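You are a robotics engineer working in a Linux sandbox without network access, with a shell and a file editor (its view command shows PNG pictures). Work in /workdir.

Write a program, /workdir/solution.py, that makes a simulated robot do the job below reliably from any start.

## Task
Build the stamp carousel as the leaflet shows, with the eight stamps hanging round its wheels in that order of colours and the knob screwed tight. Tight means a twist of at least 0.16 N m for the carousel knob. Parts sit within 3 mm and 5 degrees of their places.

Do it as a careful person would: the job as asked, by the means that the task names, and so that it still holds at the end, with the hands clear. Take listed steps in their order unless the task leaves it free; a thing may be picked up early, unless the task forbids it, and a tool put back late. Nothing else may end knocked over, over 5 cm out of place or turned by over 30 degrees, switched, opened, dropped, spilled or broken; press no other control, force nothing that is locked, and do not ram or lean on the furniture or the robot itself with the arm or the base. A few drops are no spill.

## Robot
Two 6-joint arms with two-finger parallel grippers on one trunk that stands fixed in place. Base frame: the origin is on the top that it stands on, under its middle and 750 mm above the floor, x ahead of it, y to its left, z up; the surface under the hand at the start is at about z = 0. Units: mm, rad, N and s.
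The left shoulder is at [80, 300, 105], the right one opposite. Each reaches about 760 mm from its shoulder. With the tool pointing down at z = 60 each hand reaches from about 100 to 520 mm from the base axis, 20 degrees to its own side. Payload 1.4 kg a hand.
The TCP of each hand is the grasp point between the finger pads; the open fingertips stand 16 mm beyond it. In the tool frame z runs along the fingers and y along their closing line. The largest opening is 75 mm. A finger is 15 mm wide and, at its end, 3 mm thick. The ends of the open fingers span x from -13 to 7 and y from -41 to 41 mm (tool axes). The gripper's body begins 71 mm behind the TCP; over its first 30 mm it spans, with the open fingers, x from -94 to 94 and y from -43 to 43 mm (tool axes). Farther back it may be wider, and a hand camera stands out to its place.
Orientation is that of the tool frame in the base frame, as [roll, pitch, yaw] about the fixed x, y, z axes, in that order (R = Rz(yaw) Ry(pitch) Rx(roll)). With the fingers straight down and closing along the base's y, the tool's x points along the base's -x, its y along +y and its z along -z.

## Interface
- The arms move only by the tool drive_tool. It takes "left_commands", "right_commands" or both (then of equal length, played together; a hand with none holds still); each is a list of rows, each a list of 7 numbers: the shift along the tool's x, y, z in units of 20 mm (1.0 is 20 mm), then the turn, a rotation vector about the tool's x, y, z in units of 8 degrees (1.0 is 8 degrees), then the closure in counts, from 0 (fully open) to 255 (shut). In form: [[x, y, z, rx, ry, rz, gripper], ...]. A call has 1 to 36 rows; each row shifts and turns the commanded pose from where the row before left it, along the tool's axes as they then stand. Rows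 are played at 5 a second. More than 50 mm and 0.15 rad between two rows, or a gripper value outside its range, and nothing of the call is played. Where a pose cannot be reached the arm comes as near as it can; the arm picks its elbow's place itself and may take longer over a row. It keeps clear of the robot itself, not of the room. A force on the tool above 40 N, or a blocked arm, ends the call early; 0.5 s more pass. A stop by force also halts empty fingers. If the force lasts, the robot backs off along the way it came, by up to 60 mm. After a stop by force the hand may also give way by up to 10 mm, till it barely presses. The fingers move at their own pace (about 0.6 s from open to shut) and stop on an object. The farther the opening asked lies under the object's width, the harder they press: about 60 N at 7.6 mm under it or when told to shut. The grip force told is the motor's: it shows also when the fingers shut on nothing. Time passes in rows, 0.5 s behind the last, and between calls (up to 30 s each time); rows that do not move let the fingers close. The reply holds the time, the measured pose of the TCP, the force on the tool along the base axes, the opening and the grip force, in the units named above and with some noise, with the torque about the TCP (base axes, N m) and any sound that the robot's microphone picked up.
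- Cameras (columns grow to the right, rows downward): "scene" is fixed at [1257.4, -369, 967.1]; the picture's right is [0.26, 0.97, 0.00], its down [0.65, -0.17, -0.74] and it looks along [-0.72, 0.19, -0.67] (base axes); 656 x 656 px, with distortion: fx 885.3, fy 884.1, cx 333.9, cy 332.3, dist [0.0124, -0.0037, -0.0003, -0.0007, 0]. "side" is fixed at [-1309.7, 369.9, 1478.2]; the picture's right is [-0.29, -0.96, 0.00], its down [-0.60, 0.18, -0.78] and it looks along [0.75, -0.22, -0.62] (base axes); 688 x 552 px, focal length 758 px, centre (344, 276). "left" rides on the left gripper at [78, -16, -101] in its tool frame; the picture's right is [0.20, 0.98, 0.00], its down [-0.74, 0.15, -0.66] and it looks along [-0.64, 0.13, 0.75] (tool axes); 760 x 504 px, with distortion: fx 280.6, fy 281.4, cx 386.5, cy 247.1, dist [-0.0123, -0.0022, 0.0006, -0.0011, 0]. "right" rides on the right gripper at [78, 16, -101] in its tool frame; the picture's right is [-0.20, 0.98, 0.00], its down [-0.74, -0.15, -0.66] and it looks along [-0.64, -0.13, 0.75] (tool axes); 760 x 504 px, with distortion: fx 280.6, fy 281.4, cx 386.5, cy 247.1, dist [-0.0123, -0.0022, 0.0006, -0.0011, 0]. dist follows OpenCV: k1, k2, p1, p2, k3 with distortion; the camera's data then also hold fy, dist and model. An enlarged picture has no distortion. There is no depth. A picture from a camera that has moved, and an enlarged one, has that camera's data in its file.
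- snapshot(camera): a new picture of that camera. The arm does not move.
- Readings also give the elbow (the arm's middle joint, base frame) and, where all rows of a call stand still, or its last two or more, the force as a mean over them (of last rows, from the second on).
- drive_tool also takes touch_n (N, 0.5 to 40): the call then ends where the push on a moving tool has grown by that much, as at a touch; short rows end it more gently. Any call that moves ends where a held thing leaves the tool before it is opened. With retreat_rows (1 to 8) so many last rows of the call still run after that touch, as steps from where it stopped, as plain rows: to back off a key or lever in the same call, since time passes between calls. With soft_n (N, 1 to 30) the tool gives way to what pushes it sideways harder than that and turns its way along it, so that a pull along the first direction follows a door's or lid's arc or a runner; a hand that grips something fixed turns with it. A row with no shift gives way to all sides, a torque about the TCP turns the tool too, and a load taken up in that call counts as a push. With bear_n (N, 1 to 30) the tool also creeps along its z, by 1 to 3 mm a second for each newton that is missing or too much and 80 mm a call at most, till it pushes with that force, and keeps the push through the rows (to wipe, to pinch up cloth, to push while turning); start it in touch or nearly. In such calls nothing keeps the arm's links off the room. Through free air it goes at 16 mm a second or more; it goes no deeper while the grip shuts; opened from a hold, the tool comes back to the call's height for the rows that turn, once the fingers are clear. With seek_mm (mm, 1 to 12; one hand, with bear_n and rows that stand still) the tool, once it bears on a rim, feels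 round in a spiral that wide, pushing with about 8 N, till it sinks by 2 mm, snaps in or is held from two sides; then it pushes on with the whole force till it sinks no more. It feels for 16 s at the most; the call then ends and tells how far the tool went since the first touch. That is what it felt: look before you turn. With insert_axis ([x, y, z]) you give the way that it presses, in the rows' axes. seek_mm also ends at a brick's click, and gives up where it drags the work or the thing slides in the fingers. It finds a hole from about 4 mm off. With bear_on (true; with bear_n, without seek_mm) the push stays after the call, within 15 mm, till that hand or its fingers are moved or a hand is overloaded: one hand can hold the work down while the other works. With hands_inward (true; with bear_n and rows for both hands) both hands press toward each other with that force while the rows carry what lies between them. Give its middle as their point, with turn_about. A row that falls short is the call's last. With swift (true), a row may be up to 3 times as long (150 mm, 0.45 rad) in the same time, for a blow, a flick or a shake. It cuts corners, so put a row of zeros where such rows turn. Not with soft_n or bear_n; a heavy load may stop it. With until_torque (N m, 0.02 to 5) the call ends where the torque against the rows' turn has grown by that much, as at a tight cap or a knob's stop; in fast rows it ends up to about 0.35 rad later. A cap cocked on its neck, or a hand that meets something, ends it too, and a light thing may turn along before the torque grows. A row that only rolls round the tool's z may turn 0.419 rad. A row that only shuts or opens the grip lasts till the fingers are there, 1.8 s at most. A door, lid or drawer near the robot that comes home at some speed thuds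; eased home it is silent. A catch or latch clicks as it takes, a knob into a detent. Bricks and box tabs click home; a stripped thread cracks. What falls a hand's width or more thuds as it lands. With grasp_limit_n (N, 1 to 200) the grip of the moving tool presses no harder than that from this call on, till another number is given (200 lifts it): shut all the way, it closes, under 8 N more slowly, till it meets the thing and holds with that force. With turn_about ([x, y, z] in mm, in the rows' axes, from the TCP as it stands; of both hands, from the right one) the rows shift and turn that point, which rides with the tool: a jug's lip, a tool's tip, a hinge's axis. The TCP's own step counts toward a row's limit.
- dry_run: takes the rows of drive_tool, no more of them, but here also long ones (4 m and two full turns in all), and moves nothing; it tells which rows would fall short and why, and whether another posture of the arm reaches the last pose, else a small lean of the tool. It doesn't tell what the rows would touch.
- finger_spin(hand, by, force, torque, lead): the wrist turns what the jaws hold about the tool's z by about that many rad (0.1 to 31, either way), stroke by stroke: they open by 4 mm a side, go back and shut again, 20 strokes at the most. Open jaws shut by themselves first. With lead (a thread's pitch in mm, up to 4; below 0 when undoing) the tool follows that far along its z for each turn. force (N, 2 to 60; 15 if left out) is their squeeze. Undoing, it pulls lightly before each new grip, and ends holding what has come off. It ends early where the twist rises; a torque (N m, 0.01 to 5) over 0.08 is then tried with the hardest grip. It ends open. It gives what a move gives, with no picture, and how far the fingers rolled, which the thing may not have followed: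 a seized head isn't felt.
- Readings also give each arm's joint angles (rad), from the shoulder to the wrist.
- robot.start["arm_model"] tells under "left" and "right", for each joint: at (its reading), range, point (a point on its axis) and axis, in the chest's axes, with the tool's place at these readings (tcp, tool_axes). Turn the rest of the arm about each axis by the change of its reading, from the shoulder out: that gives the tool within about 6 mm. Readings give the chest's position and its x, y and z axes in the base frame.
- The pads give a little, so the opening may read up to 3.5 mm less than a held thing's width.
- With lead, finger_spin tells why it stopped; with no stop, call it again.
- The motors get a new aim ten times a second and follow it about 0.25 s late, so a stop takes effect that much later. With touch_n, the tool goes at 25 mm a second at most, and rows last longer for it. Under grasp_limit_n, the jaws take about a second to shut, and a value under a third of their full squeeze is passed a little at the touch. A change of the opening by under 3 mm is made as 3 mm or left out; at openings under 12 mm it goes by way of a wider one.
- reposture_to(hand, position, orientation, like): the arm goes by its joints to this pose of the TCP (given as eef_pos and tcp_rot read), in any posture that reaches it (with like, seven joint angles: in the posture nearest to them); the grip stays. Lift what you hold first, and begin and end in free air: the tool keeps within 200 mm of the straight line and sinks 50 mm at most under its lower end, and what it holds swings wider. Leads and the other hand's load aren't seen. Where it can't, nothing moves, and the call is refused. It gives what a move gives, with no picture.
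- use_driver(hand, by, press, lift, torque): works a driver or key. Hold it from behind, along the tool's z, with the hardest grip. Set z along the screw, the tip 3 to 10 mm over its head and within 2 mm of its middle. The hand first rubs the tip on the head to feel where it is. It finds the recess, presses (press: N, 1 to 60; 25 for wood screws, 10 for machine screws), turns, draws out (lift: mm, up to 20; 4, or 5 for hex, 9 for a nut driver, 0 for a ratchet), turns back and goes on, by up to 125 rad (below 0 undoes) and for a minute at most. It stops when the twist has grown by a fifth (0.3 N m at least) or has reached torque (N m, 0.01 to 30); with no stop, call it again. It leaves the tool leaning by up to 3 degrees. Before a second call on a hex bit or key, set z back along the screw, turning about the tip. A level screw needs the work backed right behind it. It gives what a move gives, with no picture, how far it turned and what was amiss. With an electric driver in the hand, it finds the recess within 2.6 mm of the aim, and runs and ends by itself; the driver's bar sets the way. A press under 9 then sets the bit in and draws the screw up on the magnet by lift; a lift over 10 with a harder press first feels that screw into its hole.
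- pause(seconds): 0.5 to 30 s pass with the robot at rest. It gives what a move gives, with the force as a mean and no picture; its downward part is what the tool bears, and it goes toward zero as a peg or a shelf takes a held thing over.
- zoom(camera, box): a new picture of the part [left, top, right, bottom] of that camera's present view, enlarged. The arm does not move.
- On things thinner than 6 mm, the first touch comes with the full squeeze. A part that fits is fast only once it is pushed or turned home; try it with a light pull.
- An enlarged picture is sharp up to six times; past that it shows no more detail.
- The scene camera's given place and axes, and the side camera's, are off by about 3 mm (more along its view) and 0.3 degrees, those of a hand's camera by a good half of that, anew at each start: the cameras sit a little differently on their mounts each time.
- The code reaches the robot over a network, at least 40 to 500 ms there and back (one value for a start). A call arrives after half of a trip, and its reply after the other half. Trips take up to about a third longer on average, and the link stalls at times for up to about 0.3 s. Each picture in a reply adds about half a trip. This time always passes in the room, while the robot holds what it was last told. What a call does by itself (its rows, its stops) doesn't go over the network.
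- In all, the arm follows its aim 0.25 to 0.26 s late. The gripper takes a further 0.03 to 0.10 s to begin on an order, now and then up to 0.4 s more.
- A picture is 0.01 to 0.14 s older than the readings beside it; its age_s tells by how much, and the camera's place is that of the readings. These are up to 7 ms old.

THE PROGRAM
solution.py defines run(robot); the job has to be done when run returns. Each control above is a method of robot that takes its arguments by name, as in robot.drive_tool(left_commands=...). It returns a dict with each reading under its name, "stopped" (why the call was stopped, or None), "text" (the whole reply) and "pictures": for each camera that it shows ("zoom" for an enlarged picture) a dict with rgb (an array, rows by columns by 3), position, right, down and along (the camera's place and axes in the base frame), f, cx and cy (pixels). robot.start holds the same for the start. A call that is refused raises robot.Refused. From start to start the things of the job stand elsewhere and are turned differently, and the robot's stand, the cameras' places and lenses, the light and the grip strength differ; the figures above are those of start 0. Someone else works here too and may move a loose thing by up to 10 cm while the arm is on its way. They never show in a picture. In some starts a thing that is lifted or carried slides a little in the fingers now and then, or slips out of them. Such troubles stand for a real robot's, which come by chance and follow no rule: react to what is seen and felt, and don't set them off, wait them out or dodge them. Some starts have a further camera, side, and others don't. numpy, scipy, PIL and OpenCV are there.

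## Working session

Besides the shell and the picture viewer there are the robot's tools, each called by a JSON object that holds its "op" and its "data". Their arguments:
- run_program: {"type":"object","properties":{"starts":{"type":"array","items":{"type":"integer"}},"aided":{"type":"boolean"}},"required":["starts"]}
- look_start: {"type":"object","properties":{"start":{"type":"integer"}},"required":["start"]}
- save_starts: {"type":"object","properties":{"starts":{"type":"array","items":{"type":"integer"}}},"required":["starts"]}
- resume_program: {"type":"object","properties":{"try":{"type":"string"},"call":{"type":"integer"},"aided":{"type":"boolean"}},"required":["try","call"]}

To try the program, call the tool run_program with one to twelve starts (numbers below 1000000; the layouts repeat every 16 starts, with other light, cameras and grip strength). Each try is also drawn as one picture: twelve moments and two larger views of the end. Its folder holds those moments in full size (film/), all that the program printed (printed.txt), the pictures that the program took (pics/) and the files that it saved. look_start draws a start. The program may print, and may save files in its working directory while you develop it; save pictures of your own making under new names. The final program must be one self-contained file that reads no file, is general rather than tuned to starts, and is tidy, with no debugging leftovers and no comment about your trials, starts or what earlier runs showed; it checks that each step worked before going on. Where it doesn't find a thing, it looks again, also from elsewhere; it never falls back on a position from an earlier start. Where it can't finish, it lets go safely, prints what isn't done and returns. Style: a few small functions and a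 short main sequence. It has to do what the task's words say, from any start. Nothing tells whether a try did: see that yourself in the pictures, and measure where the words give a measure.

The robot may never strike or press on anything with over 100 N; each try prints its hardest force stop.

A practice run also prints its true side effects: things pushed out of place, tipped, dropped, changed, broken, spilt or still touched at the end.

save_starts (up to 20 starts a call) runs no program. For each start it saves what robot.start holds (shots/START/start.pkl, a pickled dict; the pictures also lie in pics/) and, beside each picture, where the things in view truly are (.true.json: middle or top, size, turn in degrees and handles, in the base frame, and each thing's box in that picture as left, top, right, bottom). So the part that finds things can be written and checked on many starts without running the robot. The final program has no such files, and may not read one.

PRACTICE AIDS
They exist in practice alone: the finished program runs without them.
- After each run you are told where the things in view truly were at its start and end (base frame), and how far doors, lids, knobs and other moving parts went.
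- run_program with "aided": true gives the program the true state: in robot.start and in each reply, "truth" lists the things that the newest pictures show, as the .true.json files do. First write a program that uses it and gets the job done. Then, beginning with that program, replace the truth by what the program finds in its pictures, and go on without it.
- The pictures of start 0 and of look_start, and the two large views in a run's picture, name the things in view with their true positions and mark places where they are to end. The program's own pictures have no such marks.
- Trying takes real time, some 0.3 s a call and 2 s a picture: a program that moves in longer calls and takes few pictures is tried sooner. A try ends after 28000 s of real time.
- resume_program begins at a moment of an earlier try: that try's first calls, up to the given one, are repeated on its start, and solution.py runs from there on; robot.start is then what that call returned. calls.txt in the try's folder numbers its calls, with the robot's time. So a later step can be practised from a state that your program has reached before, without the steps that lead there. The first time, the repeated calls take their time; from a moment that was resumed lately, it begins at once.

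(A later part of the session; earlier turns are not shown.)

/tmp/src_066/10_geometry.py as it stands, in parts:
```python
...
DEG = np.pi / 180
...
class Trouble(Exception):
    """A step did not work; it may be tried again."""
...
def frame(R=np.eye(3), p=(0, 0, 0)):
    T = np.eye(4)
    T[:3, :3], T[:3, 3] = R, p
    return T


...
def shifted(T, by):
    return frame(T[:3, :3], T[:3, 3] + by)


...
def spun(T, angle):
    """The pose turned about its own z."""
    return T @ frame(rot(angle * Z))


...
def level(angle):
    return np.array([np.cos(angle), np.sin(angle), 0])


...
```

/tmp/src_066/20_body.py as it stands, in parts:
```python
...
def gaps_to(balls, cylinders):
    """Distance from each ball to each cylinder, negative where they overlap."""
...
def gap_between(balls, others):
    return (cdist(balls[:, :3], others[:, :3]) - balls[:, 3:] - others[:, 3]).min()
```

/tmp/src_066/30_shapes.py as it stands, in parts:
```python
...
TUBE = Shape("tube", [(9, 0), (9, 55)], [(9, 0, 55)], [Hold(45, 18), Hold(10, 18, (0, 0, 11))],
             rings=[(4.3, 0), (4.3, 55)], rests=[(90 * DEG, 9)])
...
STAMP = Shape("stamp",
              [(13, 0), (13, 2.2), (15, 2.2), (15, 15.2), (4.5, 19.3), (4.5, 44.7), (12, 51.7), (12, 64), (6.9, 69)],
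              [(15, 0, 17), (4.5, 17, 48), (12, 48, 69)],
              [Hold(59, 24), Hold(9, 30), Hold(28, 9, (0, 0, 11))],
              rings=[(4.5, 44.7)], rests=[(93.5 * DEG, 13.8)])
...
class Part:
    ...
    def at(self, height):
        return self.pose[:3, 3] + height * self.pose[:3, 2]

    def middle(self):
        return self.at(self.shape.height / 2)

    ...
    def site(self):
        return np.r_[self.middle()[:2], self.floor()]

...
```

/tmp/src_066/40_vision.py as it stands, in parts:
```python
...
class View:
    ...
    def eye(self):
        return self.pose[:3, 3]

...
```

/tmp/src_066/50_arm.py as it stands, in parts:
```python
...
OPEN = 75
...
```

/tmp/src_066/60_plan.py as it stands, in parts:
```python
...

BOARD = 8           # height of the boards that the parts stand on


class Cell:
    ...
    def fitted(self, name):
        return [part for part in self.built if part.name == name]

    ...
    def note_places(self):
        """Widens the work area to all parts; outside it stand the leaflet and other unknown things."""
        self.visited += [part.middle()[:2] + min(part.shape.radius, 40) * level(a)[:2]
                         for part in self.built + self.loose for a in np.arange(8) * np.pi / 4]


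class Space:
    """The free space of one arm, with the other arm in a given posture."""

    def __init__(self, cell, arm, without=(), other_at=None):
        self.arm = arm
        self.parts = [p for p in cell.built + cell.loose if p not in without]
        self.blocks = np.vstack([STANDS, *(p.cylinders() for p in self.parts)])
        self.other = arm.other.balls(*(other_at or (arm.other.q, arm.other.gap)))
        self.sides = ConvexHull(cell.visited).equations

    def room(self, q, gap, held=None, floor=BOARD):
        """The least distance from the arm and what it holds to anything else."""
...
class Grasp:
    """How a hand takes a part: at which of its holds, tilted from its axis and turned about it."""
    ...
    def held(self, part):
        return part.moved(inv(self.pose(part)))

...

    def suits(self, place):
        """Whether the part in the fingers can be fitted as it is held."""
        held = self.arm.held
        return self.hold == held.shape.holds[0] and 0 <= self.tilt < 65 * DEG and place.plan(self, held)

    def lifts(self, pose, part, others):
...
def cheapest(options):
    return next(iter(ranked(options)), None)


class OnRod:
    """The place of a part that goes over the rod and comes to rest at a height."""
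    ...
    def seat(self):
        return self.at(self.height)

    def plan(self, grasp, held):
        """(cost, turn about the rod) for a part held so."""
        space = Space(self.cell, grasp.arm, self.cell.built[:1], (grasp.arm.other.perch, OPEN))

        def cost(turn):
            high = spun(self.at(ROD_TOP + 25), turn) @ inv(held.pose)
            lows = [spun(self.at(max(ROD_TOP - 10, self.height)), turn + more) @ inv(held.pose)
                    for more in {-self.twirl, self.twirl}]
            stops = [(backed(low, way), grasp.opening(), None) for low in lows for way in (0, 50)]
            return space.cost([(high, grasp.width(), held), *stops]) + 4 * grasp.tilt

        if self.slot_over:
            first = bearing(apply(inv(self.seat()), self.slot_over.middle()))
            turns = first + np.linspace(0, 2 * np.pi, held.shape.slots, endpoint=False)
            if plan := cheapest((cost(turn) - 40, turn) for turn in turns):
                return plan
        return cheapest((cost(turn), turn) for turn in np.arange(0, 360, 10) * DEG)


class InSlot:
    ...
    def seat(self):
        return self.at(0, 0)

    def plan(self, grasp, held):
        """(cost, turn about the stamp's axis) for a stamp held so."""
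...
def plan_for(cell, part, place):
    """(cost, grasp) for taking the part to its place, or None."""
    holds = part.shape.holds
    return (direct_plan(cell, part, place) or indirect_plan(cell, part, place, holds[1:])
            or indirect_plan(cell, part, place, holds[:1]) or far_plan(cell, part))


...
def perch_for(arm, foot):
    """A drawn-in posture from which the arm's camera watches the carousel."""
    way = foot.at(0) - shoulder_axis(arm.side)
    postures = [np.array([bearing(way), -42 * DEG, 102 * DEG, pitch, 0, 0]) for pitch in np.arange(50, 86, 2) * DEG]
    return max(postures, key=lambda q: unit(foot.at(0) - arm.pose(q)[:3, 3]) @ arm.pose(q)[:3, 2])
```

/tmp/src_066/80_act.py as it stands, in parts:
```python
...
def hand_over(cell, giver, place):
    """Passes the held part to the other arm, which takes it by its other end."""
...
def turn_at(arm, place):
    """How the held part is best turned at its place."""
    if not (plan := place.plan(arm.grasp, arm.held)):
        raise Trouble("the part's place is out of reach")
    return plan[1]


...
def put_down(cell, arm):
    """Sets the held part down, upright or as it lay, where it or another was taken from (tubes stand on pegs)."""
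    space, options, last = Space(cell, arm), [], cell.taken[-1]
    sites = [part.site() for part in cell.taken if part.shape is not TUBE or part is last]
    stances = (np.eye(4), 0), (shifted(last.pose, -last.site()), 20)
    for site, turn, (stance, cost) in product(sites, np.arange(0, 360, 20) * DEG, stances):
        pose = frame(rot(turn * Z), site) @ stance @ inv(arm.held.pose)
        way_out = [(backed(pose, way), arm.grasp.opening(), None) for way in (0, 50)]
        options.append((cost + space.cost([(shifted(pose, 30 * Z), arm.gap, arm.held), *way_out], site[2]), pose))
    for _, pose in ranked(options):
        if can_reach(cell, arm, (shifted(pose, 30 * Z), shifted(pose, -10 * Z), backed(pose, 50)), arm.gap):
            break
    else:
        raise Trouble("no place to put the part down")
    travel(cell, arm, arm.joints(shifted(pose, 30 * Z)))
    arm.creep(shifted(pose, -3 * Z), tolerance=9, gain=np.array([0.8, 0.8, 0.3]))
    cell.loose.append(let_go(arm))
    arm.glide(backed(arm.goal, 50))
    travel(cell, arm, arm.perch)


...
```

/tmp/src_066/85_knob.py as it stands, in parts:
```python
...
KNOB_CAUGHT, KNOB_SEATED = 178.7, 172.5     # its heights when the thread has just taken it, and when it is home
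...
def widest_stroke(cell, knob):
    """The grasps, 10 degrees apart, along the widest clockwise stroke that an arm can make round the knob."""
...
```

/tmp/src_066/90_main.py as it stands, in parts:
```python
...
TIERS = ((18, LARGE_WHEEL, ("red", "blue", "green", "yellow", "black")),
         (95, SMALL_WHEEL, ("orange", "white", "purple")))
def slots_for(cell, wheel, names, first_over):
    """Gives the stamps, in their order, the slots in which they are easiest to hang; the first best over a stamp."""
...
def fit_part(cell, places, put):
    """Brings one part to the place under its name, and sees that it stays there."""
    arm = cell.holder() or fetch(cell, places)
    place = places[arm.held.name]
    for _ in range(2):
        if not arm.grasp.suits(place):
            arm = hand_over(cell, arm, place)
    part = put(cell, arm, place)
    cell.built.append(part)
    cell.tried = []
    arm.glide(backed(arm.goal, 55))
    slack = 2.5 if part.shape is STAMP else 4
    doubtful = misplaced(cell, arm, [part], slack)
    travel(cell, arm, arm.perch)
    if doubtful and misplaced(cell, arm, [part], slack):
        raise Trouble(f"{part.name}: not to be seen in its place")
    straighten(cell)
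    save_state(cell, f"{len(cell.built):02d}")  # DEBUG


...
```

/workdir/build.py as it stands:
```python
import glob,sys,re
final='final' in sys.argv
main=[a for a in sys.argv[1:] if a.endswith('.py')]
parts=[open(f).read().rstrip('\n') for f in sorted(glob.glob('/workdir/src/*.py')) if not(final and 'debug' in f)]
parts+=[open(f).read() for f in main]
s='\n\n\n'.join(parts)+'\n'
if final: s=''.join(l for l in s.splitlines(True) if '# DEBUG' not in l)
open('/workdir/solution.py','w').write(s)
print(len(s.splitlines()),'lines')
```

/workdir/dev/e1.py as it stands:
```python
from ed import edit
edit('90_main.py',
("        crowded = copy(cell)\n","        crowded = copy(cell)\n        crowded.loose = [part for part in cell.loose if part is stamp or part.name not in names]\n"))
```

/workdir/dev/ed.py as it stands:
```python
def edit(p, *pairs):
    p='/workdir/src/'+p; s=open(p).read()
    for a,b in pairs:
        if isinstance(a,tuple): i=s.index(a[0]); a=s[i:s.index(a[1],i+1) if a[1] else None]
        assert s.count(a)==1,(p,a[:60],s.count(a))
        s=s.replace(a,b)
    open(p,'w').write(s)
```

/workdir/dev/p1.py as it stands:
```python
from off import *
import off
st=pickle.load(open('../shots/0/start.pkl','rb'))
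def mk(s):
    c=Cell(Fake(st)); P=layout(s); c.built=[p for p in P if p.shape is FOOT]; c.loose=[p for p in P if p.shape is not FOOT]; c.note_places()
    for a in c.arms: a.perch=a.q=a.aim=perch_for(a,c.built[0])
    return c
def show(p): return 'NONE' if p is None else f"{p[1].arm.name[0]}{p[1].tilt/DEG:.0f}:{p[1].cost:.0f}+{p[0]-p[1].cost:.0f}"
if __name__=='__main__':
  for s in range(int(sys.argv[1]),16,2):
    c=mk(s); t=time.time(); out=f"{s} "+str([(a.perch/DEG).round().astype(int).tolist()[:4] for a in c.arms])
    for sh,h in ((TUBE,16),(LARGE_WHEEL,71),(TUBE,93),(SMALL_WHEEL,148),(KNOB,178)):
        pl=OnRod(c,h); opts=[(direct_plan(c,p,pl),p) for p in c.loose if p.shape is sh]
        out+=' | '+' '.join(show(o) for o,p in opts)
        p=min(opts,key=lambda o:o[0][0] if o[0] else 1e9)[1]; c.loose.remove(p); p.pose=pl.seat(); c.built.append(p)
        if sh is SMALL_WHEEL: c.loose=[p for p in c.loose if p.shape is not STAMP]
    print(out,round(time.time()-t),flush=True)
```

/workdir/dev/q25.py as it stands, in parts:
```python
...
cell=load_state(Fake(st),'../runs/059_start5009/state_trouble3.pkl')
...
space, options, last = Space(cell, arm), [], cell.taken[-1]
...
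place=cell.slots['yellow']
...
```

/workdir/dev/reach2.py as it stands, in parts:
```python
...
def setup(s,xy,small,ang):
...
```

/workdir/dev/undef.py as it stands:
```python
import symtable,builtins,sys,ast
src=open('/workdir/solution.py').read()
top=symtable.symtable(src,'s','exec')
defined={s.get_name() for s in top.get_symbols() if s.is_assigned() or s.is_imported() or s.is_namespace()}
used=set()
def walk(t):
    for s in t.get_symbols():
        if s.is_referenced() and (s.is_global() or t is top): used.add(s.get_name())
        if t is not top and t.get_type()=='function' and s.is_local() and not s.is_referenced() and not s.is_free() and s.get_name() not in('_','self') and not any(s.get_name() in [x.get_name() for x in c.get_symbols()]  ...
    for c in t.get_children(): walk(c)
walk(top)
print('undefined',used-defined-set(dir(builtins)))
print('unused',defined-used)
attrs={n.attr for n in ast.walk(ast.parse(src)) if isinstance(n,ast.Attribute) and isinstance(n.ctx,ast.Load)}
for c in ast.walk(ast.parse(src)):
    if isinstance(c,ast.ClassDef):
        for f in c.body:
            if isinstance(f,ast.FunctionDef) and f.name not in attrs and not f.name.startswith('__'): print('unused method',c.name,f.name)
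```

```bash
cd /workdir/dev && cat > reach3.py <<'E'
from reach2 import *
def why(sp,q,gap,held):
    balls=sp.arm.balls(q,gap)
    return dict(blocks=gaps_to(balls,sp.blocks).min(),other=gap_between(balls,sp.other))
for small in (1,0):
  for ang in range(165,300,10):
    c,pl=setup(5,(246,-149),small,ang*DEG); out=[]
    for arm in c.arms:
        o=[]
        for t in pl.tilts:
            g=Grasp(arm,STAMP.holds[0],t); p=pl.plan(g,g.held(Part(STAMP,np.eye(4))))
            o.append('  -' if not p else f"{p[0]:3.0f}")
        out.append(' '.join(o))
    arm=c.arms[0]; sv=arm.other.perch; arm.other.perch=arm.other.away; o=[]
    for t in pl.tilts:
        g=Grasp(arm,STAMP.holds[0],t); p=pl.plan(g,g.held(Part(STAMP,np.eye(4))))
        o.append('  -' if not p else f"{p[0]:3.0f}")
    print(small,ang,' | '.join(out),' | left, right away',' '.join(o),flush=True)
E
python3 reach3.py
```

```text
1 165   -   -   -   -  21  18 |   -   -  29  15  14  15  | left, right away   -   -   -  13  11  11
1 175   -   -   -   -   -  21 |   -   -  28  13  12  12  | left, right away   -   -   -  16  12  13
1 185   -   -   -   -   -  27 |   -   -  27  12  11  11  | left, right away   -   -   -  22  13  14
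1 195   -   -   -   -   -   - |   -   -  29  12  11  11  | left, right away   -   -   -  22  19  19
1 205   -   -   -   -   -   - |   -   -   -  12  11  12  | left, right away   -   -   -  22  16  20
1 215   -   -   -   -   -   - |   -   -   -  12  11  12  | left, right away   -   -   -  23  14  16
1 225   -   -   -   -   -   - |   -   -   -  12  11  12  | left, right away   -   -   -   -  13  14
1 235   -   -   -   -   -  44 |   -   -   -  12  11  11  | left, right away   -   -   -   -  13  14
1 245   -   -   -   -   -  24 |   -   -  28  12  11  11  | left, right away   -   -   -   -  13  13
1 255   -   -   -   -   -   - |   -   -  27  12  11  11  | left, right away   -   -   -   -  13  12
1 265   -   -   -   -   -   - |   -   -  27  13  12  13  | left, right away   -   -   -   -  15  12
1 275   -   -   -   -   -  12 |   -   -  30  16  15  15  | left, right away   -   -   -   -   -  11
1 285   -   -   -   -   -  11 |   -   -  29  19  17  18  | left, right away   -   -   -   -   -  11
1 295   -   -   -   -   -  11 |   -   -  26  21  20  21  | left, right away   -   -   -   -   -  11
0 165   -   -   -   -  14  10 |  16  16  14  14  13  12  | left, right away   -   -  15  13  11  10
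0 175   -   -   -   -  29  10 |  17  19  14  14  12  12  | left, right away   -   -  15  13  14  10
0 185   -   -   -   -   -  11 |  19  20  13  13  12  12  | left, right away   -   -  15  13  13  11
0 195   -   -   -   -   -   - |  23  22  13  11  12  12  | left, right away   -   -  15  13  13  11
0 205   -   -   -   -   -   - |  29  26  12  11  12  14  | left, right away   -   -  17  14  13  11
0 215   -   -   -   -   -   - |  39  32  12  36  12  14  | left, right away   -   -   -  14  14  11
0 225   -   -   -   -   -   - |  36  30  12  28  16  16  | left, right away   -   -   -  15  14  12
0 235   -   -   -   -   -   - |  27  25  12  16  14  24  | left, right away   -   -   -  21  15  14
0 245   -   -   -   -   -   - |  22  21  13  12  13  15  | left, right away   -   -   -   -  16  15
0 255   -   -   -   -   -   - |  18  20  14  13  13  14  | left, right away   -   -   -   -  25  23
0 265   -   -   -   -   -   - |  16  18  14  14  13  14  | left, right away   -   -   -   -   -  24
0 275   -   -   -   -   -   - |  15  15  14  14  14  12  | left, right away   -   -   -   -   -   -
0 285   -   -   -   -   -   - |  15  13  14  13  14  12  | left, right away   -   -   -   -   -   -
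0 295   -   -   -   -   -   - |  15  12  14  13  13  12  | left, right away   -   -   -   -   -   -
```

```bash
cd /workdir && cat dev/ed.py && python3 - <<'E'
import sys; sys.path.insert(0,'/workdir/dev')
from ed import edit
edit('60_plan.py',
('''    """The free space of one arm, with the other arm in a given posture."""

    def __init__(self, cell, arm, without=(), other_at=None):''',
'''    """The free space of one arm, with the other arm in a given posture and given a berth."""

    def __init__(self, cell, arm, without=(), other_at=None, berth=0):'''),
('''        self.other = arm.other.balls(*(other_at or (arm.other.q, arm.other.gap)))
''','''        self.other = arm.other.balls(*(other_at or (arm.other.q, arm.other.gap))) + [0, 0, 0, berth]
'''),
('''BOARD = 8           # height of the boards that the parts stand on
''','''BOARD = 8           # height of the boards that the parts stand on
BERTH = 15          # kept from the other arm when planning ahead, as a part never sits in the fingers quite as planned
'''),
('''        held = self.arm.held
        return self.hold == held.shape.holds[0] and 0 <= self.tilt < 65 * DEG and place.plan(self, held)
''','''        return self.is_main() and 0 <= self.tilt < 65 * DEG and place.plan(self, self.arm.held, 0)
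'''),
('''    def suits(self, place):
''','''    def is_main(self):
        """Whether the part in the fingers is held at the end by which it is fitted."""
        return self.hold == self.arm.held.shape.holds[0]

    def suits(self, place):
'''),
('''    def plan(self, grasp, held):
        """(cost, turn about the rod) for a part held so."""
        space = Space(self.cell, grasp.arm, self.cell.built[:1], (grasp.arm.other.perch, OPEN))
''','''    def plan(self, grasp, held, berth=BERTH):
        """(cost, turn about the rod) for a part held so."""
        space = Space(self.cell, grasp.arm, self.cell.built[:1], (grasp.arm.other.perch, OPEN), berth)
'''),
('''    def plan(self, grasp, held):
        """(cost, turn about the stamp's axis) for a stamp held so."""
        space = Space(self.cell, grasp.arm, (), (grasp.arm.other.perch, OPEN))
''','''    def plan(self, grasp, held, berth=BERTH):
        """(cost, turn about the stamp's axis) for a stamp held so."""
        space = Space(self.cell, grasp.arm, (), (grasp.arm.other.perch, OPEN), berth)
'''))
edit('80_act.py',
('''place.plan(arm.grasp, arm.held)):''','''place.plan(arm.grasp, arm.held, 0)):'''),
('''    stances = (np.eye(4), 0), (shifted(last.pose, -last.site()), 20)
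''','''    as_it_lay = (spun(shifted(last.pose, -last.site()), spin) for spin in np.arange(0, 360, 5) * DEG)
    stances = (np.eye(4), 0), (min(as_it_lay, key=lambda stance: (stance @ inv(arm.held.pose))[2, 2]), 20)
'''))
edit('90_main.py',
('''    for _ in range(2):
        if not arm.grasp.suits(place):
            arm = hand_over(cell, arm, place)
''','''    if arm.grasp.is_main() and not arm.grasp.suits(place):
        arm = hand_over(cell, arm, place)
    if not arm.grasp.is_main():
        arm = hand_over(cell, arm, place)
'''))
E
grep -n "\.plan(" src/*.py; cat src/85_knob.py
```

```text
def edit(p, *pairs):
    p='/workdir/src/'+p; s=open(p).read()
    for a,b in pairs:
        if isinstance(a,tuple): i=s.index(a[0]); a=s[i:s.index(a[1],i+1) if a[1] else None]
        assert s.count(a)==1,(p,a[:60],s.count(a))
        s=s.replace(a,b)
    open(p,'w').write(s)
src/60_plan.py:147:        return self.is_main() and 0 <= self.tilt < 65 * DEG and place.plan(self, self.arm.held, 0)
src/60_plan.py:276:    plans = [(grasp, place.plan(grasp, grasp.held(part))) for grasp in best.values()]
src/60_plan.py:300:        plans = [place.plan(grasp, grasp.held(part)) for grasp in grasps]
src/80_act.py:100:    if not (plan := place.plan(arm.grasp, arm.held, 0)):
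# ---------------------------------------------------------------- the knob

KNOB_CAUGHT, KNOB_SEATED = 178.7, 172.5     # its heights when the thread has just taken it, and when it is home
TIGHT = 0.25                                # N m; with a margin for the torque reading


def catch_thread(cell, arm, place):
    """Sets the knob on the rod and turns it with a light push, each time a little aside, till the thread takes it."""
    turn = turn_at(arm, place)

    def over(height, twirl, aside=0):
        return shifted(spun(place.at(ROD_TOP + height), turn + twirl * place.twirl), aside) @ inv(arm.held.pose)

    def sunk(reach=1.5):
        measure(cell, arm, place.at(ROD_TOP)[:3, 3], reach)
        debug("over the thread", apply(inv(place.at(ROD_TOP)), arm.load()[0].at(0)), (inv(place.at(0)) @ arm.load()[0].pose)[:2, 2] / DEG, arm.reply[arm.name + "_ft_force"])  # DEBUG
        *aside, height = apply(inv(place.seat()), arm.load()[0].at(0))
        return height < 1 and norm(aside) < 2

    travel(cell, arm, arm.joints(over(25, 0)))
    with arm.way_out(over(25, 0)):
        sunk(4)
        for attempt in range(10):
            aside = 0.4 * np.sqrt(attempt) * level(2.4 * attempt)
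            arm.creep(over(5, 0), step=8, tolerance=3)
            for height in (4, 2):
                arm.creep(over(height, 1, aside), tolerance=0.6)
                sunk()
            for step, twirl in enumerate(np.linspace(0.9, -1, 12), 1):
                arm.glide(over(KNOB_CAUGHT - ROD_TOP, twirl, aside), np.array([0.8, 0.8, 0.2]))
                if step % 3 == 0 and sunk():
                    return replace(let_go(arm), pose=place.seat())
        raise Trouble("the knob does not take the thread")


def widest_stroke(cell, knob):
    """The grasps, 10 degrees apart, along the widest clockwise stroke that an arm can make round the knob."""
    strokes = []

    def easy(space, grasp):
        q = grasp.arm.joints(grasp.pose(knob), 0.13)
        return q is not None and q[2] > 58 * DEG and space.cost([(grasp.pose(knob), grasp.opening(), None)]) < 25

    for arm, tilt in product(cell.arms, np.arange(25, 51, 5) * DEG):
        space = Space(cell, arm, [knob, cell.built[0]], (arm.other.perch, OPEN))
        facing = bearing(knob.at(0) - shoulder_axis(arm.side)) - bearing(knob.pose[:, 0])
        grasps = [Grasp(arm, KNOB.holds[0], tilt, facing - turn) for turn in np.arange(-90, 91, 10) * DEG]
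        for free, run in groupby(grasps, lambda grasp: easy(space, grasp)):
            run = list(run)
            if free and np.isfinite(space.cost([(backed(run[len(run) // 2].pose(knob), 50), OPEN, None)])):
                strokes.append(run)
    if not strokes:
        raise Trouble("the knob is out of reach")
    return max(strokes, key=lambda run: len(run) - 8 * run[0].tilt)


def wind(arm, knob, grasps, up=-1):
    """Takes the hand round the knob through the grasps, pressing down a little; yields the torque against each step."""
    for grasp in grasps:
        arm.glide(shifted(grasp.pose(knob), up * Z), np.array([0.6, 0.6, 0.3]))
        yield arm.reply[arm.name + "_ft_torque"][2]


def swing_round(arm, knob, grasps):
    """Takes the open hand round the knob, high enough to pass over the stamps."""
    arm.glide(shifted(arm.goal, 6 * Z))
    list(wind(arm, knob, grasps, up=6))


def knob_height(cell, arm, knob):
    """Looks how far down the rod the knob has got."""
    rod = OnRod(cell, 0)
    height = apply(inv(rod.seat()), measure(cell, arm, knob.middle(), 1.5, [knob])[0].at(0))[2]
    knob.pose = rod.at(height)
    return height


def turn_home(cell, stroke, knob):
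    """Makes strokes till two in a row meet the twist that is asked for; squeezes harder where the fingers only slip."""
    arm, squeeze, tight, heights = stroke[0].arm, stroke[0].hold.squeeze, 0, []
    arm.creep(stroke[0].pose(knob), tolerance=1)
    friction = list(wind(arm, knob, stroke[1:]))
    for _ in range(500 // len(stroke)):
        swing_round(arm, knob, stroke[-3::-4])
        arm.creep(stroke[0].pose(knob), tolerance=1)
        heights.append(knob_height(cell, arm, knob))
        debug("knob height", len(heights), heights[-1], squeeze, tight)  # DEBUG
        if tight and heights[-1] > KNOB_SEATED + 2.5:
            raise Trouble("the knob is stiff before it is home")
        if tight == 2:
            return
        if len(heights) > 6 and heights[-1] > heights[-7] - 0.5:
            squeeze = min(squeeze + 4, 55)
        arm.touch_up(stroke[0].pose(knob))
        arm.grip(0, squeeze)
        twists = (torque - idle for torque, idle in zip(wind(arm, knob, stroke[1:]), friction))
        twists = (debug("     twist", t) or t for t in twists)  # DEBUG
        tight = tight + 1 if any(t >= TIGHT for t in twists) else 0
        arm.grip(stroke[0].opening())
    raise Trouble("the knob does not get tight")


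def screw_down(cell):
    """Brings the open fingers round the knob, turns it home and takes the hand away."""
    knob, = cell.fitted(KNOB.name)
    stroke = widest_stroke(cell, knob)
    arm, middle = stroke[0].arm, len(stroke) // 2
    debug("stroke", arm.name, stroke[0].tilt / DEG, len(stroke))  # DEBUG
    arm.opening = stroke[0].opening()
    travel(cell, arm, arm.joints(backed(stroke[middle].pose(knob), 50)))
    measure(cell, arm, knob.middle(), 4)
    exits = stroke[middle].pose(knob), arm.goal
    with arm.way_out(*exits, opening=arm.opening):
        arm.creep(stroke[middle].pose(knob), step=10, tolerance=1.5)
        swing_round(arm, knob, stroke[middle::-3])
        turn_home(cell, stroke, knob)
    swing_round(arm, knob, stroke[:middle:2] + [stroke[middle]])
    arm.glide(backed(arm.goal, 50))
    travel(cell, arm, arm.perch)
    straighten(cell)
```

```bash
cd /workdir/dev && cat > mc2.py <<'E'
from p1 import *
def displaced(s,seed):
    c=mk(s); rng=np.random.default_rng(seed); foot=c.built[0]
    if seed==0: return c
    for _ in range(500):
        d=rng.uniform(60,100)*level(rng.uniform(0,2*np.pi)); p=foot.at(0)+d
        if all(norm((q.middle()-p)[:2])>60+q.shape.radius+12 for q in c.loose): break
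    else: return None
    foot.pose=frame(p=p); c.note_places()
    for a in c.arms: a.perch=a.q=a.aim=perch_for(a,foot)
    return c
def play(c):
    lead=None; order=[]
    def do(jobs):
        plan = cheapest((*plan, part, place) for part, place in jobs if (plan := plan_for(c, part, place)))
        if not plan: raise Trouble('no plan for '+','.join(p.name for p,_ in jobs))
        cost,g,p,pl=plan; direct=g.hold==p.shape.holds[0] and pl.plan(g,g.held(p)); turn=direct[1] if p.shape.slots and direct else 0
        order.append(f"{p.name[:3]}:{g.arm.name[0]}{'' if direct and not g.roll else 'F' if g.roll else '*' if g.hold!=p.shape.holds[0] else '**'}{cost:.0f}")
        c.loose.remove(p); c.taken.append(copy(p)); p.pose=spun(pl.seat(),turn); c.built.append(p)
    try:
        for base, wheel, names in TIERS:
            for shape, height in ((TUBE, base), (wheel, base + 55)):
                do([(p, OnRod(c, height, slot_over=lead if shape.slots else None)) for p in c.loose if p.shape is shape])
            c.slots|=slots_for(c, c.built[-1], names, lead)
            for _ in names: do([(p, c.slots[p.name]) for p in c.loose if p.name in names])
            lead,=c.fitted(names[0])
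        do([(p,OnRod(c,KNOB_CAUGHT,twirl=18*DEG)) for p in c.loose])
        st=widest_stroke(c,c.built[-1]); order.append(f"stroke {len(st)}")
    except Trouble as t: order.append('FAIL '+str(t))
    return ' '.join(order)
if __name__=='__main__':
    seed=int(sys.argv[1])
    for s in map(int,sys.argv[2:]):
        t=time.time(); c=displaced(s,seed*100+s if seed else 0)
        if c: print(s,c.built[0].at(0)[:2].round(),play(c),round(time.time()-t),'s',flush=True)
E
(timeout 560 python3 mc2.py 0 0 2 4 6 8 10 12 14 > /tmp/m0.txt 2>&1 & timeout 560 python3 mc2.py 0 1 3 5 7 9 11 13 15 > /tmp/m1.txt 2>&1; wait); cat /tmp/m0.txt /tmp/m1.txt
```

```text
0 [353. -38.] tub:r16 lar:r14 red:r17 blu:r17 yel:l17 gre:r20 bla:r*40 tub:l17 sma:r-25 ora:r17 whi:r17 pur:r18 kno:r22 stroke 13 174 s
2 [371. -48.] tub:r16 lar:r14 red:r17 bla:l17 blu:r17 yel:l18 gre:r20 tub:r*38 sma:r-27 ora:r17 whi:r18 pur:r18 kno:r41 stroke 13 137 s
4 [271. 133.] tub:l14 lar:l14 gre:r17 blu:r17 red:l18 yel:l18 bla:l19 tub:l15 sma:l-27 whi:r17 pur:l18 ora:l20 kno:r24 stroke 13 157 s
1 [324. -73.] tub:r13 lar:r13 red:r17 yel:l18 gre:r19 blu:r20 bla:r*32 tub:r14 sma:r-27 pur:r17 ora:r17 whi:r21 kno:r23 stroke 13 152 s
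3 [339. -49.] tub:r13 lar:l14 blu:l17 gre:r17 bla:r19 red:r19 yel:r20 tub:r13 sma:r-26 ora:r17 whi:r17 pur:r19 kno:r21 stroke 13 129 s
5 [376. -35.] tub:r13 lar:l15 blu:r17 red:r17 yel:l17 bla:l17 gre:r19 tub:r13 sma:r-26 whi:r18 pur:r23 ora:r*36 kno:r21 stroke 13 173 s
```

```bash
cd /workdir/dev && (nohup sh -c 'python3 mc2.py 0 6 8 10 12 14; python3 mc2.py 1 0 2 4 6 8 10 12 14' > /tmp/m0.txt 2>&1 &) ; (nohup sh -c 'python3 mc2.py 0 7 9 11 13 15; python3 mc2.py 1 1 3 5 7 9 11 13 15' > /tmp/m1.txt 2>&1 &) ; sleep 570; cat /tmp/m0.txt /tmp/m1.txt
```

```text
6 [351. -51.] tub:r13 lar:l14 bla:l17 red:r17 blu:r17 yel:l18 gre:r19 tub:r13 sma:r-26 ora:r17 pur:r17 whi:r18 kno:r*46 stroke 13 129 s
8 [365. -43.] tub:r15 lar:r14 yel:r17 blu:l17 gre:r18 red:r20 bla:l*39 tub:r13 sma:r-27 ora:r17 pur:r17 whi:r21 kno:r38 stroke 13 163 s
10 [378. 160.] tub:l13 lar:l14 red:l17 gre:r17 yel:l18 bla:l19 blu:l*46 tub:l15 sma:l-26 whi:r17 pur:l18 ora:l19 kno:l22 stroke 13 140 s
12 [335.   8.] tub:r16 lar:l14 red:r17 blu:r17 bla:r17 yel:l18 gre:r*48 tub:r14 sma:r-27 pur:l17 ora:r17 whi:l17 kno:r23 stroke 13 122 s
7 [313.  -4.] tub:r13 lar:l14 red:r17 blu:r17 gre:l18 yel:l18 bla:l*33 tub:r14 sma:r-27 ora:r17 pur:l17 whi:l17 kno:r21 stroke 13 160 s
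9 [324. 116.] tub:l14 lar:l14 red:r17 yel:l18 gre:l18 blu:r21 bla:r22 tub:l16 sma:r-25 pur:l17 ora:r17 whi:r18 kno:r22 stroke 13 165 s
11 [358. 186.] tub:l13 lar:l14 blu:l17 gre:r17 yel:l22 bla:l21 red:r*40 tub:l14 sma:l-27 pur:l17 whi:r17 ora:l21 kno:l23 stroke 13 154 s
```

```bash
cd /workdir && python3 build.py && python3 dev/undef.py | tail -2; awk 'length>120' solution.py | grep -v DEBUG | head; free -m
```

```text
2222 lines
undefined set()
unused {'run', 'load_state'}
    return " ".join(f"{t['name'].split()[0]}{[int(v) for v in t['centre']]}t{t.get('tilt')}y{t['yaw']:.0f}" for t in ts if foot and norm(np.subtract(t["centre"], foot[0]["centre"])[:2]) < 110 and "board" not in t["name"])
    arms = [{**{k: v for k, v in vars(a).items() if k not in ("robot", "other", "held", "grasp", "reply", "lens")}, "held": enc(a.held),
    pickle.dump((arms, [enc(p) for p in cell.built], [enc(p) for p in cell.loose], cell.visited, [enc(p) for p in cell.taken], {n: (s.wheel.name, s.slot) for n, s in cell.slots.items()}), open(f"state_{tag}.pkl", "wb"))
    debug("=== state", tag, "call", getattr(robot, "calls", None), "time", cell.arms[0].reply["time"], cell.arms[1].reply["time"], "real", round(time.time() - _T0))
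    cell.arms, cell.built, cell.loose, cell.visited = [Arm.__new__(Arm) for a in arms], [dec(e) for e in built], [dec(e) for e in loose], visited
        vars(a).update(d, robot=robot, other=o, held=dec(d["held"]), grasp=d["grasp"] and Grasp(a, Hold(*list(d["grasp"][0].values())[:5]), *d["grasp"][1:]), reply={"time": 0})
               total        used        free      shared  buff/cache   available
Mem:            3984         497        3382          13         381        3487
Swap:              0           0           0
```

{"op": "run_program", "data": {"starts": [9020,9021,10004,10011,10013,10009]}}

```text
start 9020: the program ran to its end; ended at 2190 s after 1510 calls; force stops 0; side effects: none; picture: runs/068_start9020/film.png
truly, at the start (base frame, mm): carousel foot middle [335.0, 8.0, 91.0], turned -80.0 degrees; spacer tube middle [200.0, 269.0, 36.0], turned -151.0 degrees; large stamp wheel middle [397.0, 184.0, 19.0], turned -98.0 degrees; urgent stamp middle [259.0, -163.0, 43.0], turned -90.0 degrees; shipped stamp middle [205.0, 160.0, 43.0], turned -90.0 degrees; checked stamp middle [450.0, -393.0, 14.0], turned -10.0 degrees; draft stamp middle [254.0, 247.0, 43.0], turned -155.0 degrees; void stamp middle [205.0, 225.0, 43.0], turned -90.0 degrees; spacer tube middle [228.0, -292.0, 36.0], turned -90.0 degrees; small stamp wheel middle [403.0, -214.0, 19.0], turned 8.0 degrees; filed stamp middle [270.0, 160.0, 43.0], turned -90.0 degrees; received stamp middle [194.0, -162.0, 43.0], turned -90.0 degrees; export stamp middle [258.0, -228.0, 43.0], turned -90.0 degrees; carousel knob middle [386.0, -380.0, 12.0], turned 32.0 degrees; left stamp board middle [315.0, 225.0, 12.0], turned -90.0 degrees; right stamp board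 middle [303.0, -228.0, 12.0], turned -90.0 degrees
truly, at the end (base frame, mm): carousel foot middle [335.0, 8.0, 91.0], turned -81.0 degrees; spacer tube middle [336.0, 7.0, 123.0], turned -179.0 degrees; large stamp wheel middle [336.0, 7.0, 84.0], turned -105.0 degrees; urgent stamp middle [307.0, -37.0, 65.0], turned -67.0 degrees; shipped stamp middle [369.0, -33.0, 65.0], turned -130.0 degrees; checked stamp middle [384.0, 26.0, 65.0], turned 145.0 degrees; draft stamp middle [333.0, 60.0, 65.0], turned 127.0 degrees; void stamp middle [285.0, 21.0, 65.0], turned -115.0 degrees; spacer tube middle [335.0, 7.0, 46.0], turned -31.0 degrees; small stamp wheel middle [335.0, 7.0, 161.0], turned 86.0 degrees; filed stamp middle [314.0, -25.0, 142.0], turned -113.0 degrees; received stamp middle [374.0, 5.0, 142.0], turned -63.0 degrees; export stamp middle [319.0, 42.0, 142.0], turned -75.0 degrees; carousel knob middle [335.0, 8.0, 185.0], turned 108.0 degrees; right stamp board middle [303.0, -228.0, 12.0], turned -91.0 degrees; left stamp board middle [315.0, 225.0, 12.0], turned -90.0 degrees
Trouble: a part is not where it was
Trouble: the carousel is not where it was
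The carousel is built and its knob is tight.

start 9021: the program ran to its end; ended at 1814 s after 1360 calls; force stops 0; side effects: none; picture: runs/068_start9021/film.png
truly, at the start (base frame, mm): carousel foot middle [307.0, -75.0, 91.0], turned 132.0 degrees; spacer tube middle [103.0, 64.0, 36.0], turned -147.0 degrees; large stamp wheel middle [262.0, 156.0, 19.0], turned -42.0 degrees; urgent stamp middle [460.0, -219.0, 43.0], turned -45.0 degrees; shipped stamp middle [203.0, 63.0, 43.0], turned 88.0 degrees; checked stamp middle [460.0, -311.0, 43.0], turned -45.0 degrees; draft stamp middle [142.0, 96.0, 43.0], turned 136.0 degrees; void stamp middle [109.0, 8.0, 43.0], turned -126.0 degrees; spacer tube middle [643.0, -242.0, 36.0], turned -120.0 degrees; small stamp wheel middle [590.0, -133.0, 19.0], turned -108.0 degrees; filed stamp middle [130.0, -115.0, 14.0], turned -32.0 degrees; received stamp middle [414.0, -265.0, 43.0], turned -45.0 degrees; export stamp middle [506.0, -265.0, 43.0], turned -45.0 degrees; carousel knob middle [686.0, -271.0, 12.0], turned -109.0 degrees; tape roll middle [403.0, 382.0, 24.0], turned -135.0 degrees; right stamp board middle [537.0, -233.0, 12.0], turned -45.0 degrees
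truly, at the end (base frame, mm): carousel foot middle [308.0, -75.0, 91.0], turned 132.0 degrees; spacer tube middle [307.0, -75.0, 46.0], turned 163.0 degrees; large stamp wheel middle [308.0, -75.0, 84.0], turned -95.0 degrees; urgent stamp middle [352.0, -48.0, 65.0], turned -33.0 degrees; shipped stamp middle [296.0, -24.0, 65.0], turned -66.0 degrees; checked stamp middle [255.0, -70.0, 65.0], turned 29.0 degrees; draft stamp middle [287.0, -124.0, 65.0], turned 78.0 degrees; void stamp middle [347.0, -109.0, 65.0], turned -140.0 degrees; spacer tube middle [308.0, -75.0, 123.0], turned -85.0 degrees; small stamp wheel middle [308.0, -76.0, 161.0], turned -121.0 degrees; filed stamp middle [341.0, -57.0, 142.0], turned -80.0 degrees; received stamp middle [274.0, -56.0, 142.0], turned -42.0 degrees; export stamp middle [307.0, -114.0, 142.0], turned 24.0 degrees; carousel knob middle [308.0, -75.0, 185.0], turned -39.0 degrees; left stamp board middle [216.0, 105.0, 12.0], turned -42.0 degrees; tape roll middle [403.0, 382.0, 24.0], turned -135.0 degrees
Trouble: the left arm was stopped: the part slipped out of its fingers
The carousel is built and its knob is tight.

start 10004: the program ran to its end; ended at 1815 s after 1240 calls; force stops 0; side effects: none; picture: runs/068_start10004/film.png
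truly, at the start (base frame, mm): carousel foot middle [271.0, 133.0, 91.0], turned -177.0 degrees; spacer tube middle [254.0, 459.0, 28.0], turned 148.0 degrees; large stamp wheel middle [421.0, 320.0, 19.0], turned 7.0 degrees; urgent stamp middle [284.0, -68.0, 43.0], turned -93.0 degrees; shipped stamp middle [186.0, 279.0, 43.0], turned 16.0 degrees; checked stamp middle [215.0, -129.0, 43.0], turned -93.0 degrees; draft stamp middle [265.0, 256.0, 43.0], turned 72.0 degrees; void stamp middle [315.0, 291.0, 43.0], turned 85.0 degrees; spacer tube middle [246.0, -196.0, 36.0], turned -93.0 degrees; small stamp wheel middle [415.0, -69.0, 19.0], turned -6.0 degrees; filed stamp middle [219.0, 331.0, 43.0], turned -101.0 degrees; received stamp middle [219.0, -64.0, 43.0], turned -93.0 degrees; export stamp middle [430.0, -213.0, 43.0], turned -25.0 degrees; carousel knob middle [373.0, -274.0, 12.0], turned 74.0 degrees; left stamp board middle [315.0, 325.0, 12.0], turned -90.0 degrees; ballpoint pen middle [271.0, -320.0, 4.0], turned -172.0 degrees
truly, at the end (base frame, mm): carousel foot middle [271.0, 132.0, 91.0], turned -177.0 degrees; spacer tube middle [271.0, 131.0, 123.0], turned 86.0 degrees; large stamp wheel middle [271.0, 132.0, 84.0], turned -14.0 degrees; urgent stamp middle [250.0, 181.0, 65.0], turned -101.0 degrees; shipped stamp middle [219.0, 127.0, 65.0], turned 16.0 degrees; checked stamp middle [259.0, 81.0, 65.0], turned -55.0 degrees; draft stamp middle [315.0, 104.0, 65.0], turned 50.0 degrees; void stamp middle [310.0, 165.0, 65.0], turned -5.0 degrees; spacer tube middle [271.0, 132.0, 46.0], turned -74.0 degrees; small stamp wheel middle [271.0, 132.0, 161.0], turned -38.0 degrees; filed stamp middle [257.0, 168.0, 142.0],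 turned 168.0 degrees; received stamp middle [247.0, 101.0, 142.0], turned -95.0 degrees; export stamp middle [309.0, 126.0, 142.0], turned 3.0 degrees; carousel knob middle [271.0, 132.0, 185.0], turned 140.0 degrees; left stamp board middle [315.0, 325.0, 12.0], turned -90.0 degrees; right stamp board middle [325.0, -135.0, 12.0], turned -94.0 degrees
truly, parts that move: file cover turns from 0 (shut) to 178 (open) degrees: -0 at the start, -0 to -0 on the way, -0 at the end
The carousel is built and its knob is tight.

start 10011: the program ran to its end; ended at 1937 s after 1273 calls; force stops 0; side effects: none; picture: runs/068_start10011/film.png
truly, at the start (base frame, mm): carousel foot middle [358.0, 186.0, 91.0], turned 86.0 degrees; spacer tube middle [221.0, 371.0, 36.0], turned 80.0 degrees; large stamp wheel middle [442.0, 406.0, 19.0], turned -81.0 degrees; urgent stamp middle [479.0, -262.0, 14.0], turned -15.0 degrees; shipped stamp middle [296.0, 472.0, 43.0], turned 150.0 degrees; checked stamp middle [255.0, -95.0, 43.0], turned -90.0 degrees; draft stamp middle [275.0, 329.0, 43.0], turned 0.0 degrees; void stamp middle [259.0, 373.0, 43.0], turned -88.0 degrees; spacer tube middle [290.0, -160.0, 36.0], turned -90.0 degrees; small stamp wheel middle [490.0, -19.0, 19.0], turned 175.0 degrees; filed stamp middle [327.0, 310.0, 43.0], turned -88.0 degrees; received stamp middle [255.0, -30.0, 43.0], turned -90.0 degrees; export stamp middle [320.0, -95.0, 43.0], turned -90.0 degrees; carousel knob middle [453.0, -154.0, 20.0], turned 89.0 degrees; left stamp board middle [369.0, 377.0, 12.0], turned -88.0 degrees; ballpoint pen middle [321.0, -270.0, 4.0], turned -172.0 degrees
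truly, at the end (base frame, mm): carousel foot middle [358.0, 186.0, 91.0], turned 85.0 degrees; spacer tube middle [358.0, 186.0, 123.0], turned 6.0 degrees; large stamp wheel middle [359.0, 186.0, 84.0], turned -116.0 degrees; urgent stamp middle [410.0, 195.0, 65.0], turned -53.0 degrees; shipped stamp middle [366.0, 238.0, 65.0], turned 115.0 degrees; checked stamp middle [311.0, 210.0, 65.0], turned -60.0 degrees; draft stamp middle [321.0, 148.0, 65.0], turned -55.0 degrees; void stamp middle [383.0, 140.0, 65.0], turned -162.0 degrees; spacer tube middle [358.0, 186.0, 46.0], turned -118.0 degrees; small stamp wheel middle [358.0, 186.0, 161.0], turned -139.0 degrees; filed stamp middle [396.0, 194.0, 142.0], turned -113.0 degrees; received stamp middle [332.0, 215.0, 142.0], turned -60.0 degrees; export stamp middle [345.0, 150.0, 142.0], turned -75.0 degrees; carousel knob middle [358.0, 186.0, 185.0], turned 119.0 degrees; left stamp board middle [369.0, 377.0, 12.0], turned -88.0 degrees; right stamp board middle [365.0, -95.0, 12.0], turned -90.0 degrees
truly, parts that move: file cover turns from 0 (shut) to 178 (open) degrees: -0 at the start, -0 to -0 on the way, -0 at the end
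The carousel is built and its knob is tight.

start 10013: the program ran to its end; ended at 1585 s after 1234 calls; force stops 0; side effects: none; picture: runs/068_start10013/film.png
truly, at the start (base frame, mm): carousel foot middle [307.0, -75.0, 91.0], turned 132.0 degrees; spacer tube middle [103.0, 64.0, 36.0], turned -147.0 degrees; large stamp wheel middle [262.0, 156.0, 19.0], turned -42.0 degrees; urgent stamp middle [460.0, -219.0, 43.0], turned -45.0 degrees; shipped stamp middle [203.0, 63.0, 43.0], turned 88.0 degrees; checked stamp middle [460.0, -311.0, 43.0], turned -45.0 degrees; draft stamp middle [142.0, 96.0, 43.0], turned 136.0 degrees; void stamp middle [109.0, 8.0, 43.0], turned -126.0 degrees; spacer tube middle [643.0, -242.0, 36.0], turned -120.0 degrees; small stamp wheel middle [590.0, -133.0, 19.0], turned -108.0 degrees; filed stamp middle [130.0, -115.0, 14.0], turned -32.0 degrees; received stamp middle [414.0, -265.0, 43.0], turned -45.0 degrees; export stamp middle [506.0, -265.0, 43.0], turned -45.0 degrees; carousel knob middle [686.0, -271.0, 12.0], turned -109.0 degrees; tape roll middle [403.0, 382.0, 24.0], turned -135.0 degrees; right stamp board middle [537.0, -233.0, 12.0], turned -45.0 degrees
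truly, at the end (base frame, mm): carousel foot middle [307.0, -75.0, 91.0], turned 132.0 degrees; spacer tube middle [307.0, -76.0, 46.0], turned 146.0 degrees; large stamp wheel middle [307.0, -75.0, 84.0], turned -84.0 degrees; urgent stamp middle [345.0, -40.0, 65.0], turned -22.0 degrees; shipped stamp middle [284.0, -27.0, 65.0], turned 81.0 degrees; checked stamp middle [255.0, -81.0, 65.0], turned 18.0 degrees; draft stamp middle [296.0, -126.0, 65.0], turned 74.0 degrees; void stamp middle [353.0, -101.0, 65.0], turned -153.0 degrees; spacer tube middle [307.0, -75.0, 123.0], turned -36.0 degrees; small stamp wheel middle [307.0, -76.0, 161.0], turned -107.0 degrees; filed stamp middle [336.0, -49.0, 142.0], turned -81.0 degrees; received stamp middle [270.0, -64.0, 142.0], turned -31.0 degrees; export stamp middle [315.0, -113.0, 142.0], turned 38.0 degrees; carousel knob middle [307.0, -75.0, 185.0], turned -72.0 degrees; left stamp board middle [216.0, 105.0, 12.0], turned -42.0 degrees; tape roll middle [403.0, 382.0, 24.0], turned -135.0 degrees
The carousel is built and its knob is tight.

start 10009: the program ran to its end; ended at 1736 s after 1308 calls; force stops 0; side effects: none; picture: runs/068_start10009/film.png
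truly, at the start (base frame, mm): carousel foot middle [324.0, 116.0, 91.0], turned -80.0 degrees; spacer tube middle [202.0, 434.0, 28.0], turned 103.0 degrees; large stamp wheel middle [393.0, 308.0, 19.0], turned -93.0 degrees; urgent stamp middle [273.0, -106.0, 43.0], turned -86.0 degrees; shipped stamp middle [151.0, 260.0, 35.0], turned 127.0 degrees; checked stamp middle [213.0, -175.0, 43.0], turned -86.0 degrees; draft stamp middle [279.0, 314.0, 43.0], turned -93.0 degrees; void stamp middle [204.0, 338.0, 43.0], turned 137.0 degrees; spacer tube middle [252.0, -237.0, 36.0], turned -86.0 degrees; small stamp wheel middle [440.0, -204.0, 19.0], turned -5.0 degrees; filed stamp middle [236.0, 249.0, 43.0], turned 29.0 degrees; received stamp middle [463.0, -92.0, 43.0], turned 41.0 degrees; export stamp middle [366.0, -115.0, 43.0], turned 85.0 degrees; carousel knob middle [342.0, -239.0, 20.0], turned -86.0 degrees; left stamp board middle [324.0, 312.0, 12.0], turned -93.0 degrees; ballpoint pen middle [271.0, -320.0, 4.0], turned -172.0 degrees
truly, at the end (base frame, mm): carousel foot middle [324.0, 114.0, 91.0], turned -80.0 degrees; spacer tube middle [325.0, 115.0, 123.0], turned -8.0 degrees; large stamp wheel middle [325.0, 114.0, 84.0], turned -147.0 degrees; urgent stamp middle [322.0, 62.0, 65.0], turned -59.0 degrees; shipped stamp middle [374.0, 96.0, 65.0], turned 102.0 degrees; checked stamp middle [357.0, 155.0, 65.0], turned -85.0 degrees; draft stamp middle [296.0, 158.0, 65.0], turned -169.0 degrees; void stamp middle [274.0, 101.0, 65.0], turned 117.0 degrees; spacer tube middle [324.0, 115.0, 46.0], turned -18.0 degrees; small stamp wheel middle [324.0, 115.0, 161.0], turned -3.0 degrees; filed stamp middle [322.0, 76.0, 142.0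], turned 30.0 degrees; received stamp middle [358.0, 132.0, 142.0], turned 49.0 degrees; export stamp middle [292.0, 135.0, 142.0], turned 103.0 degrees; carousel knob middle [324.0, 114.0, 185.0], turned -41.0 degrees; left stamp board middle [324.0, 312.0, 12.0], turned -93.0 degrees; right stamp board middle [322.0, -168.0, 12.0], turned -86.0 degrees
Trouble: a part is not where it was
The carousel is built and its knob is tight.
```

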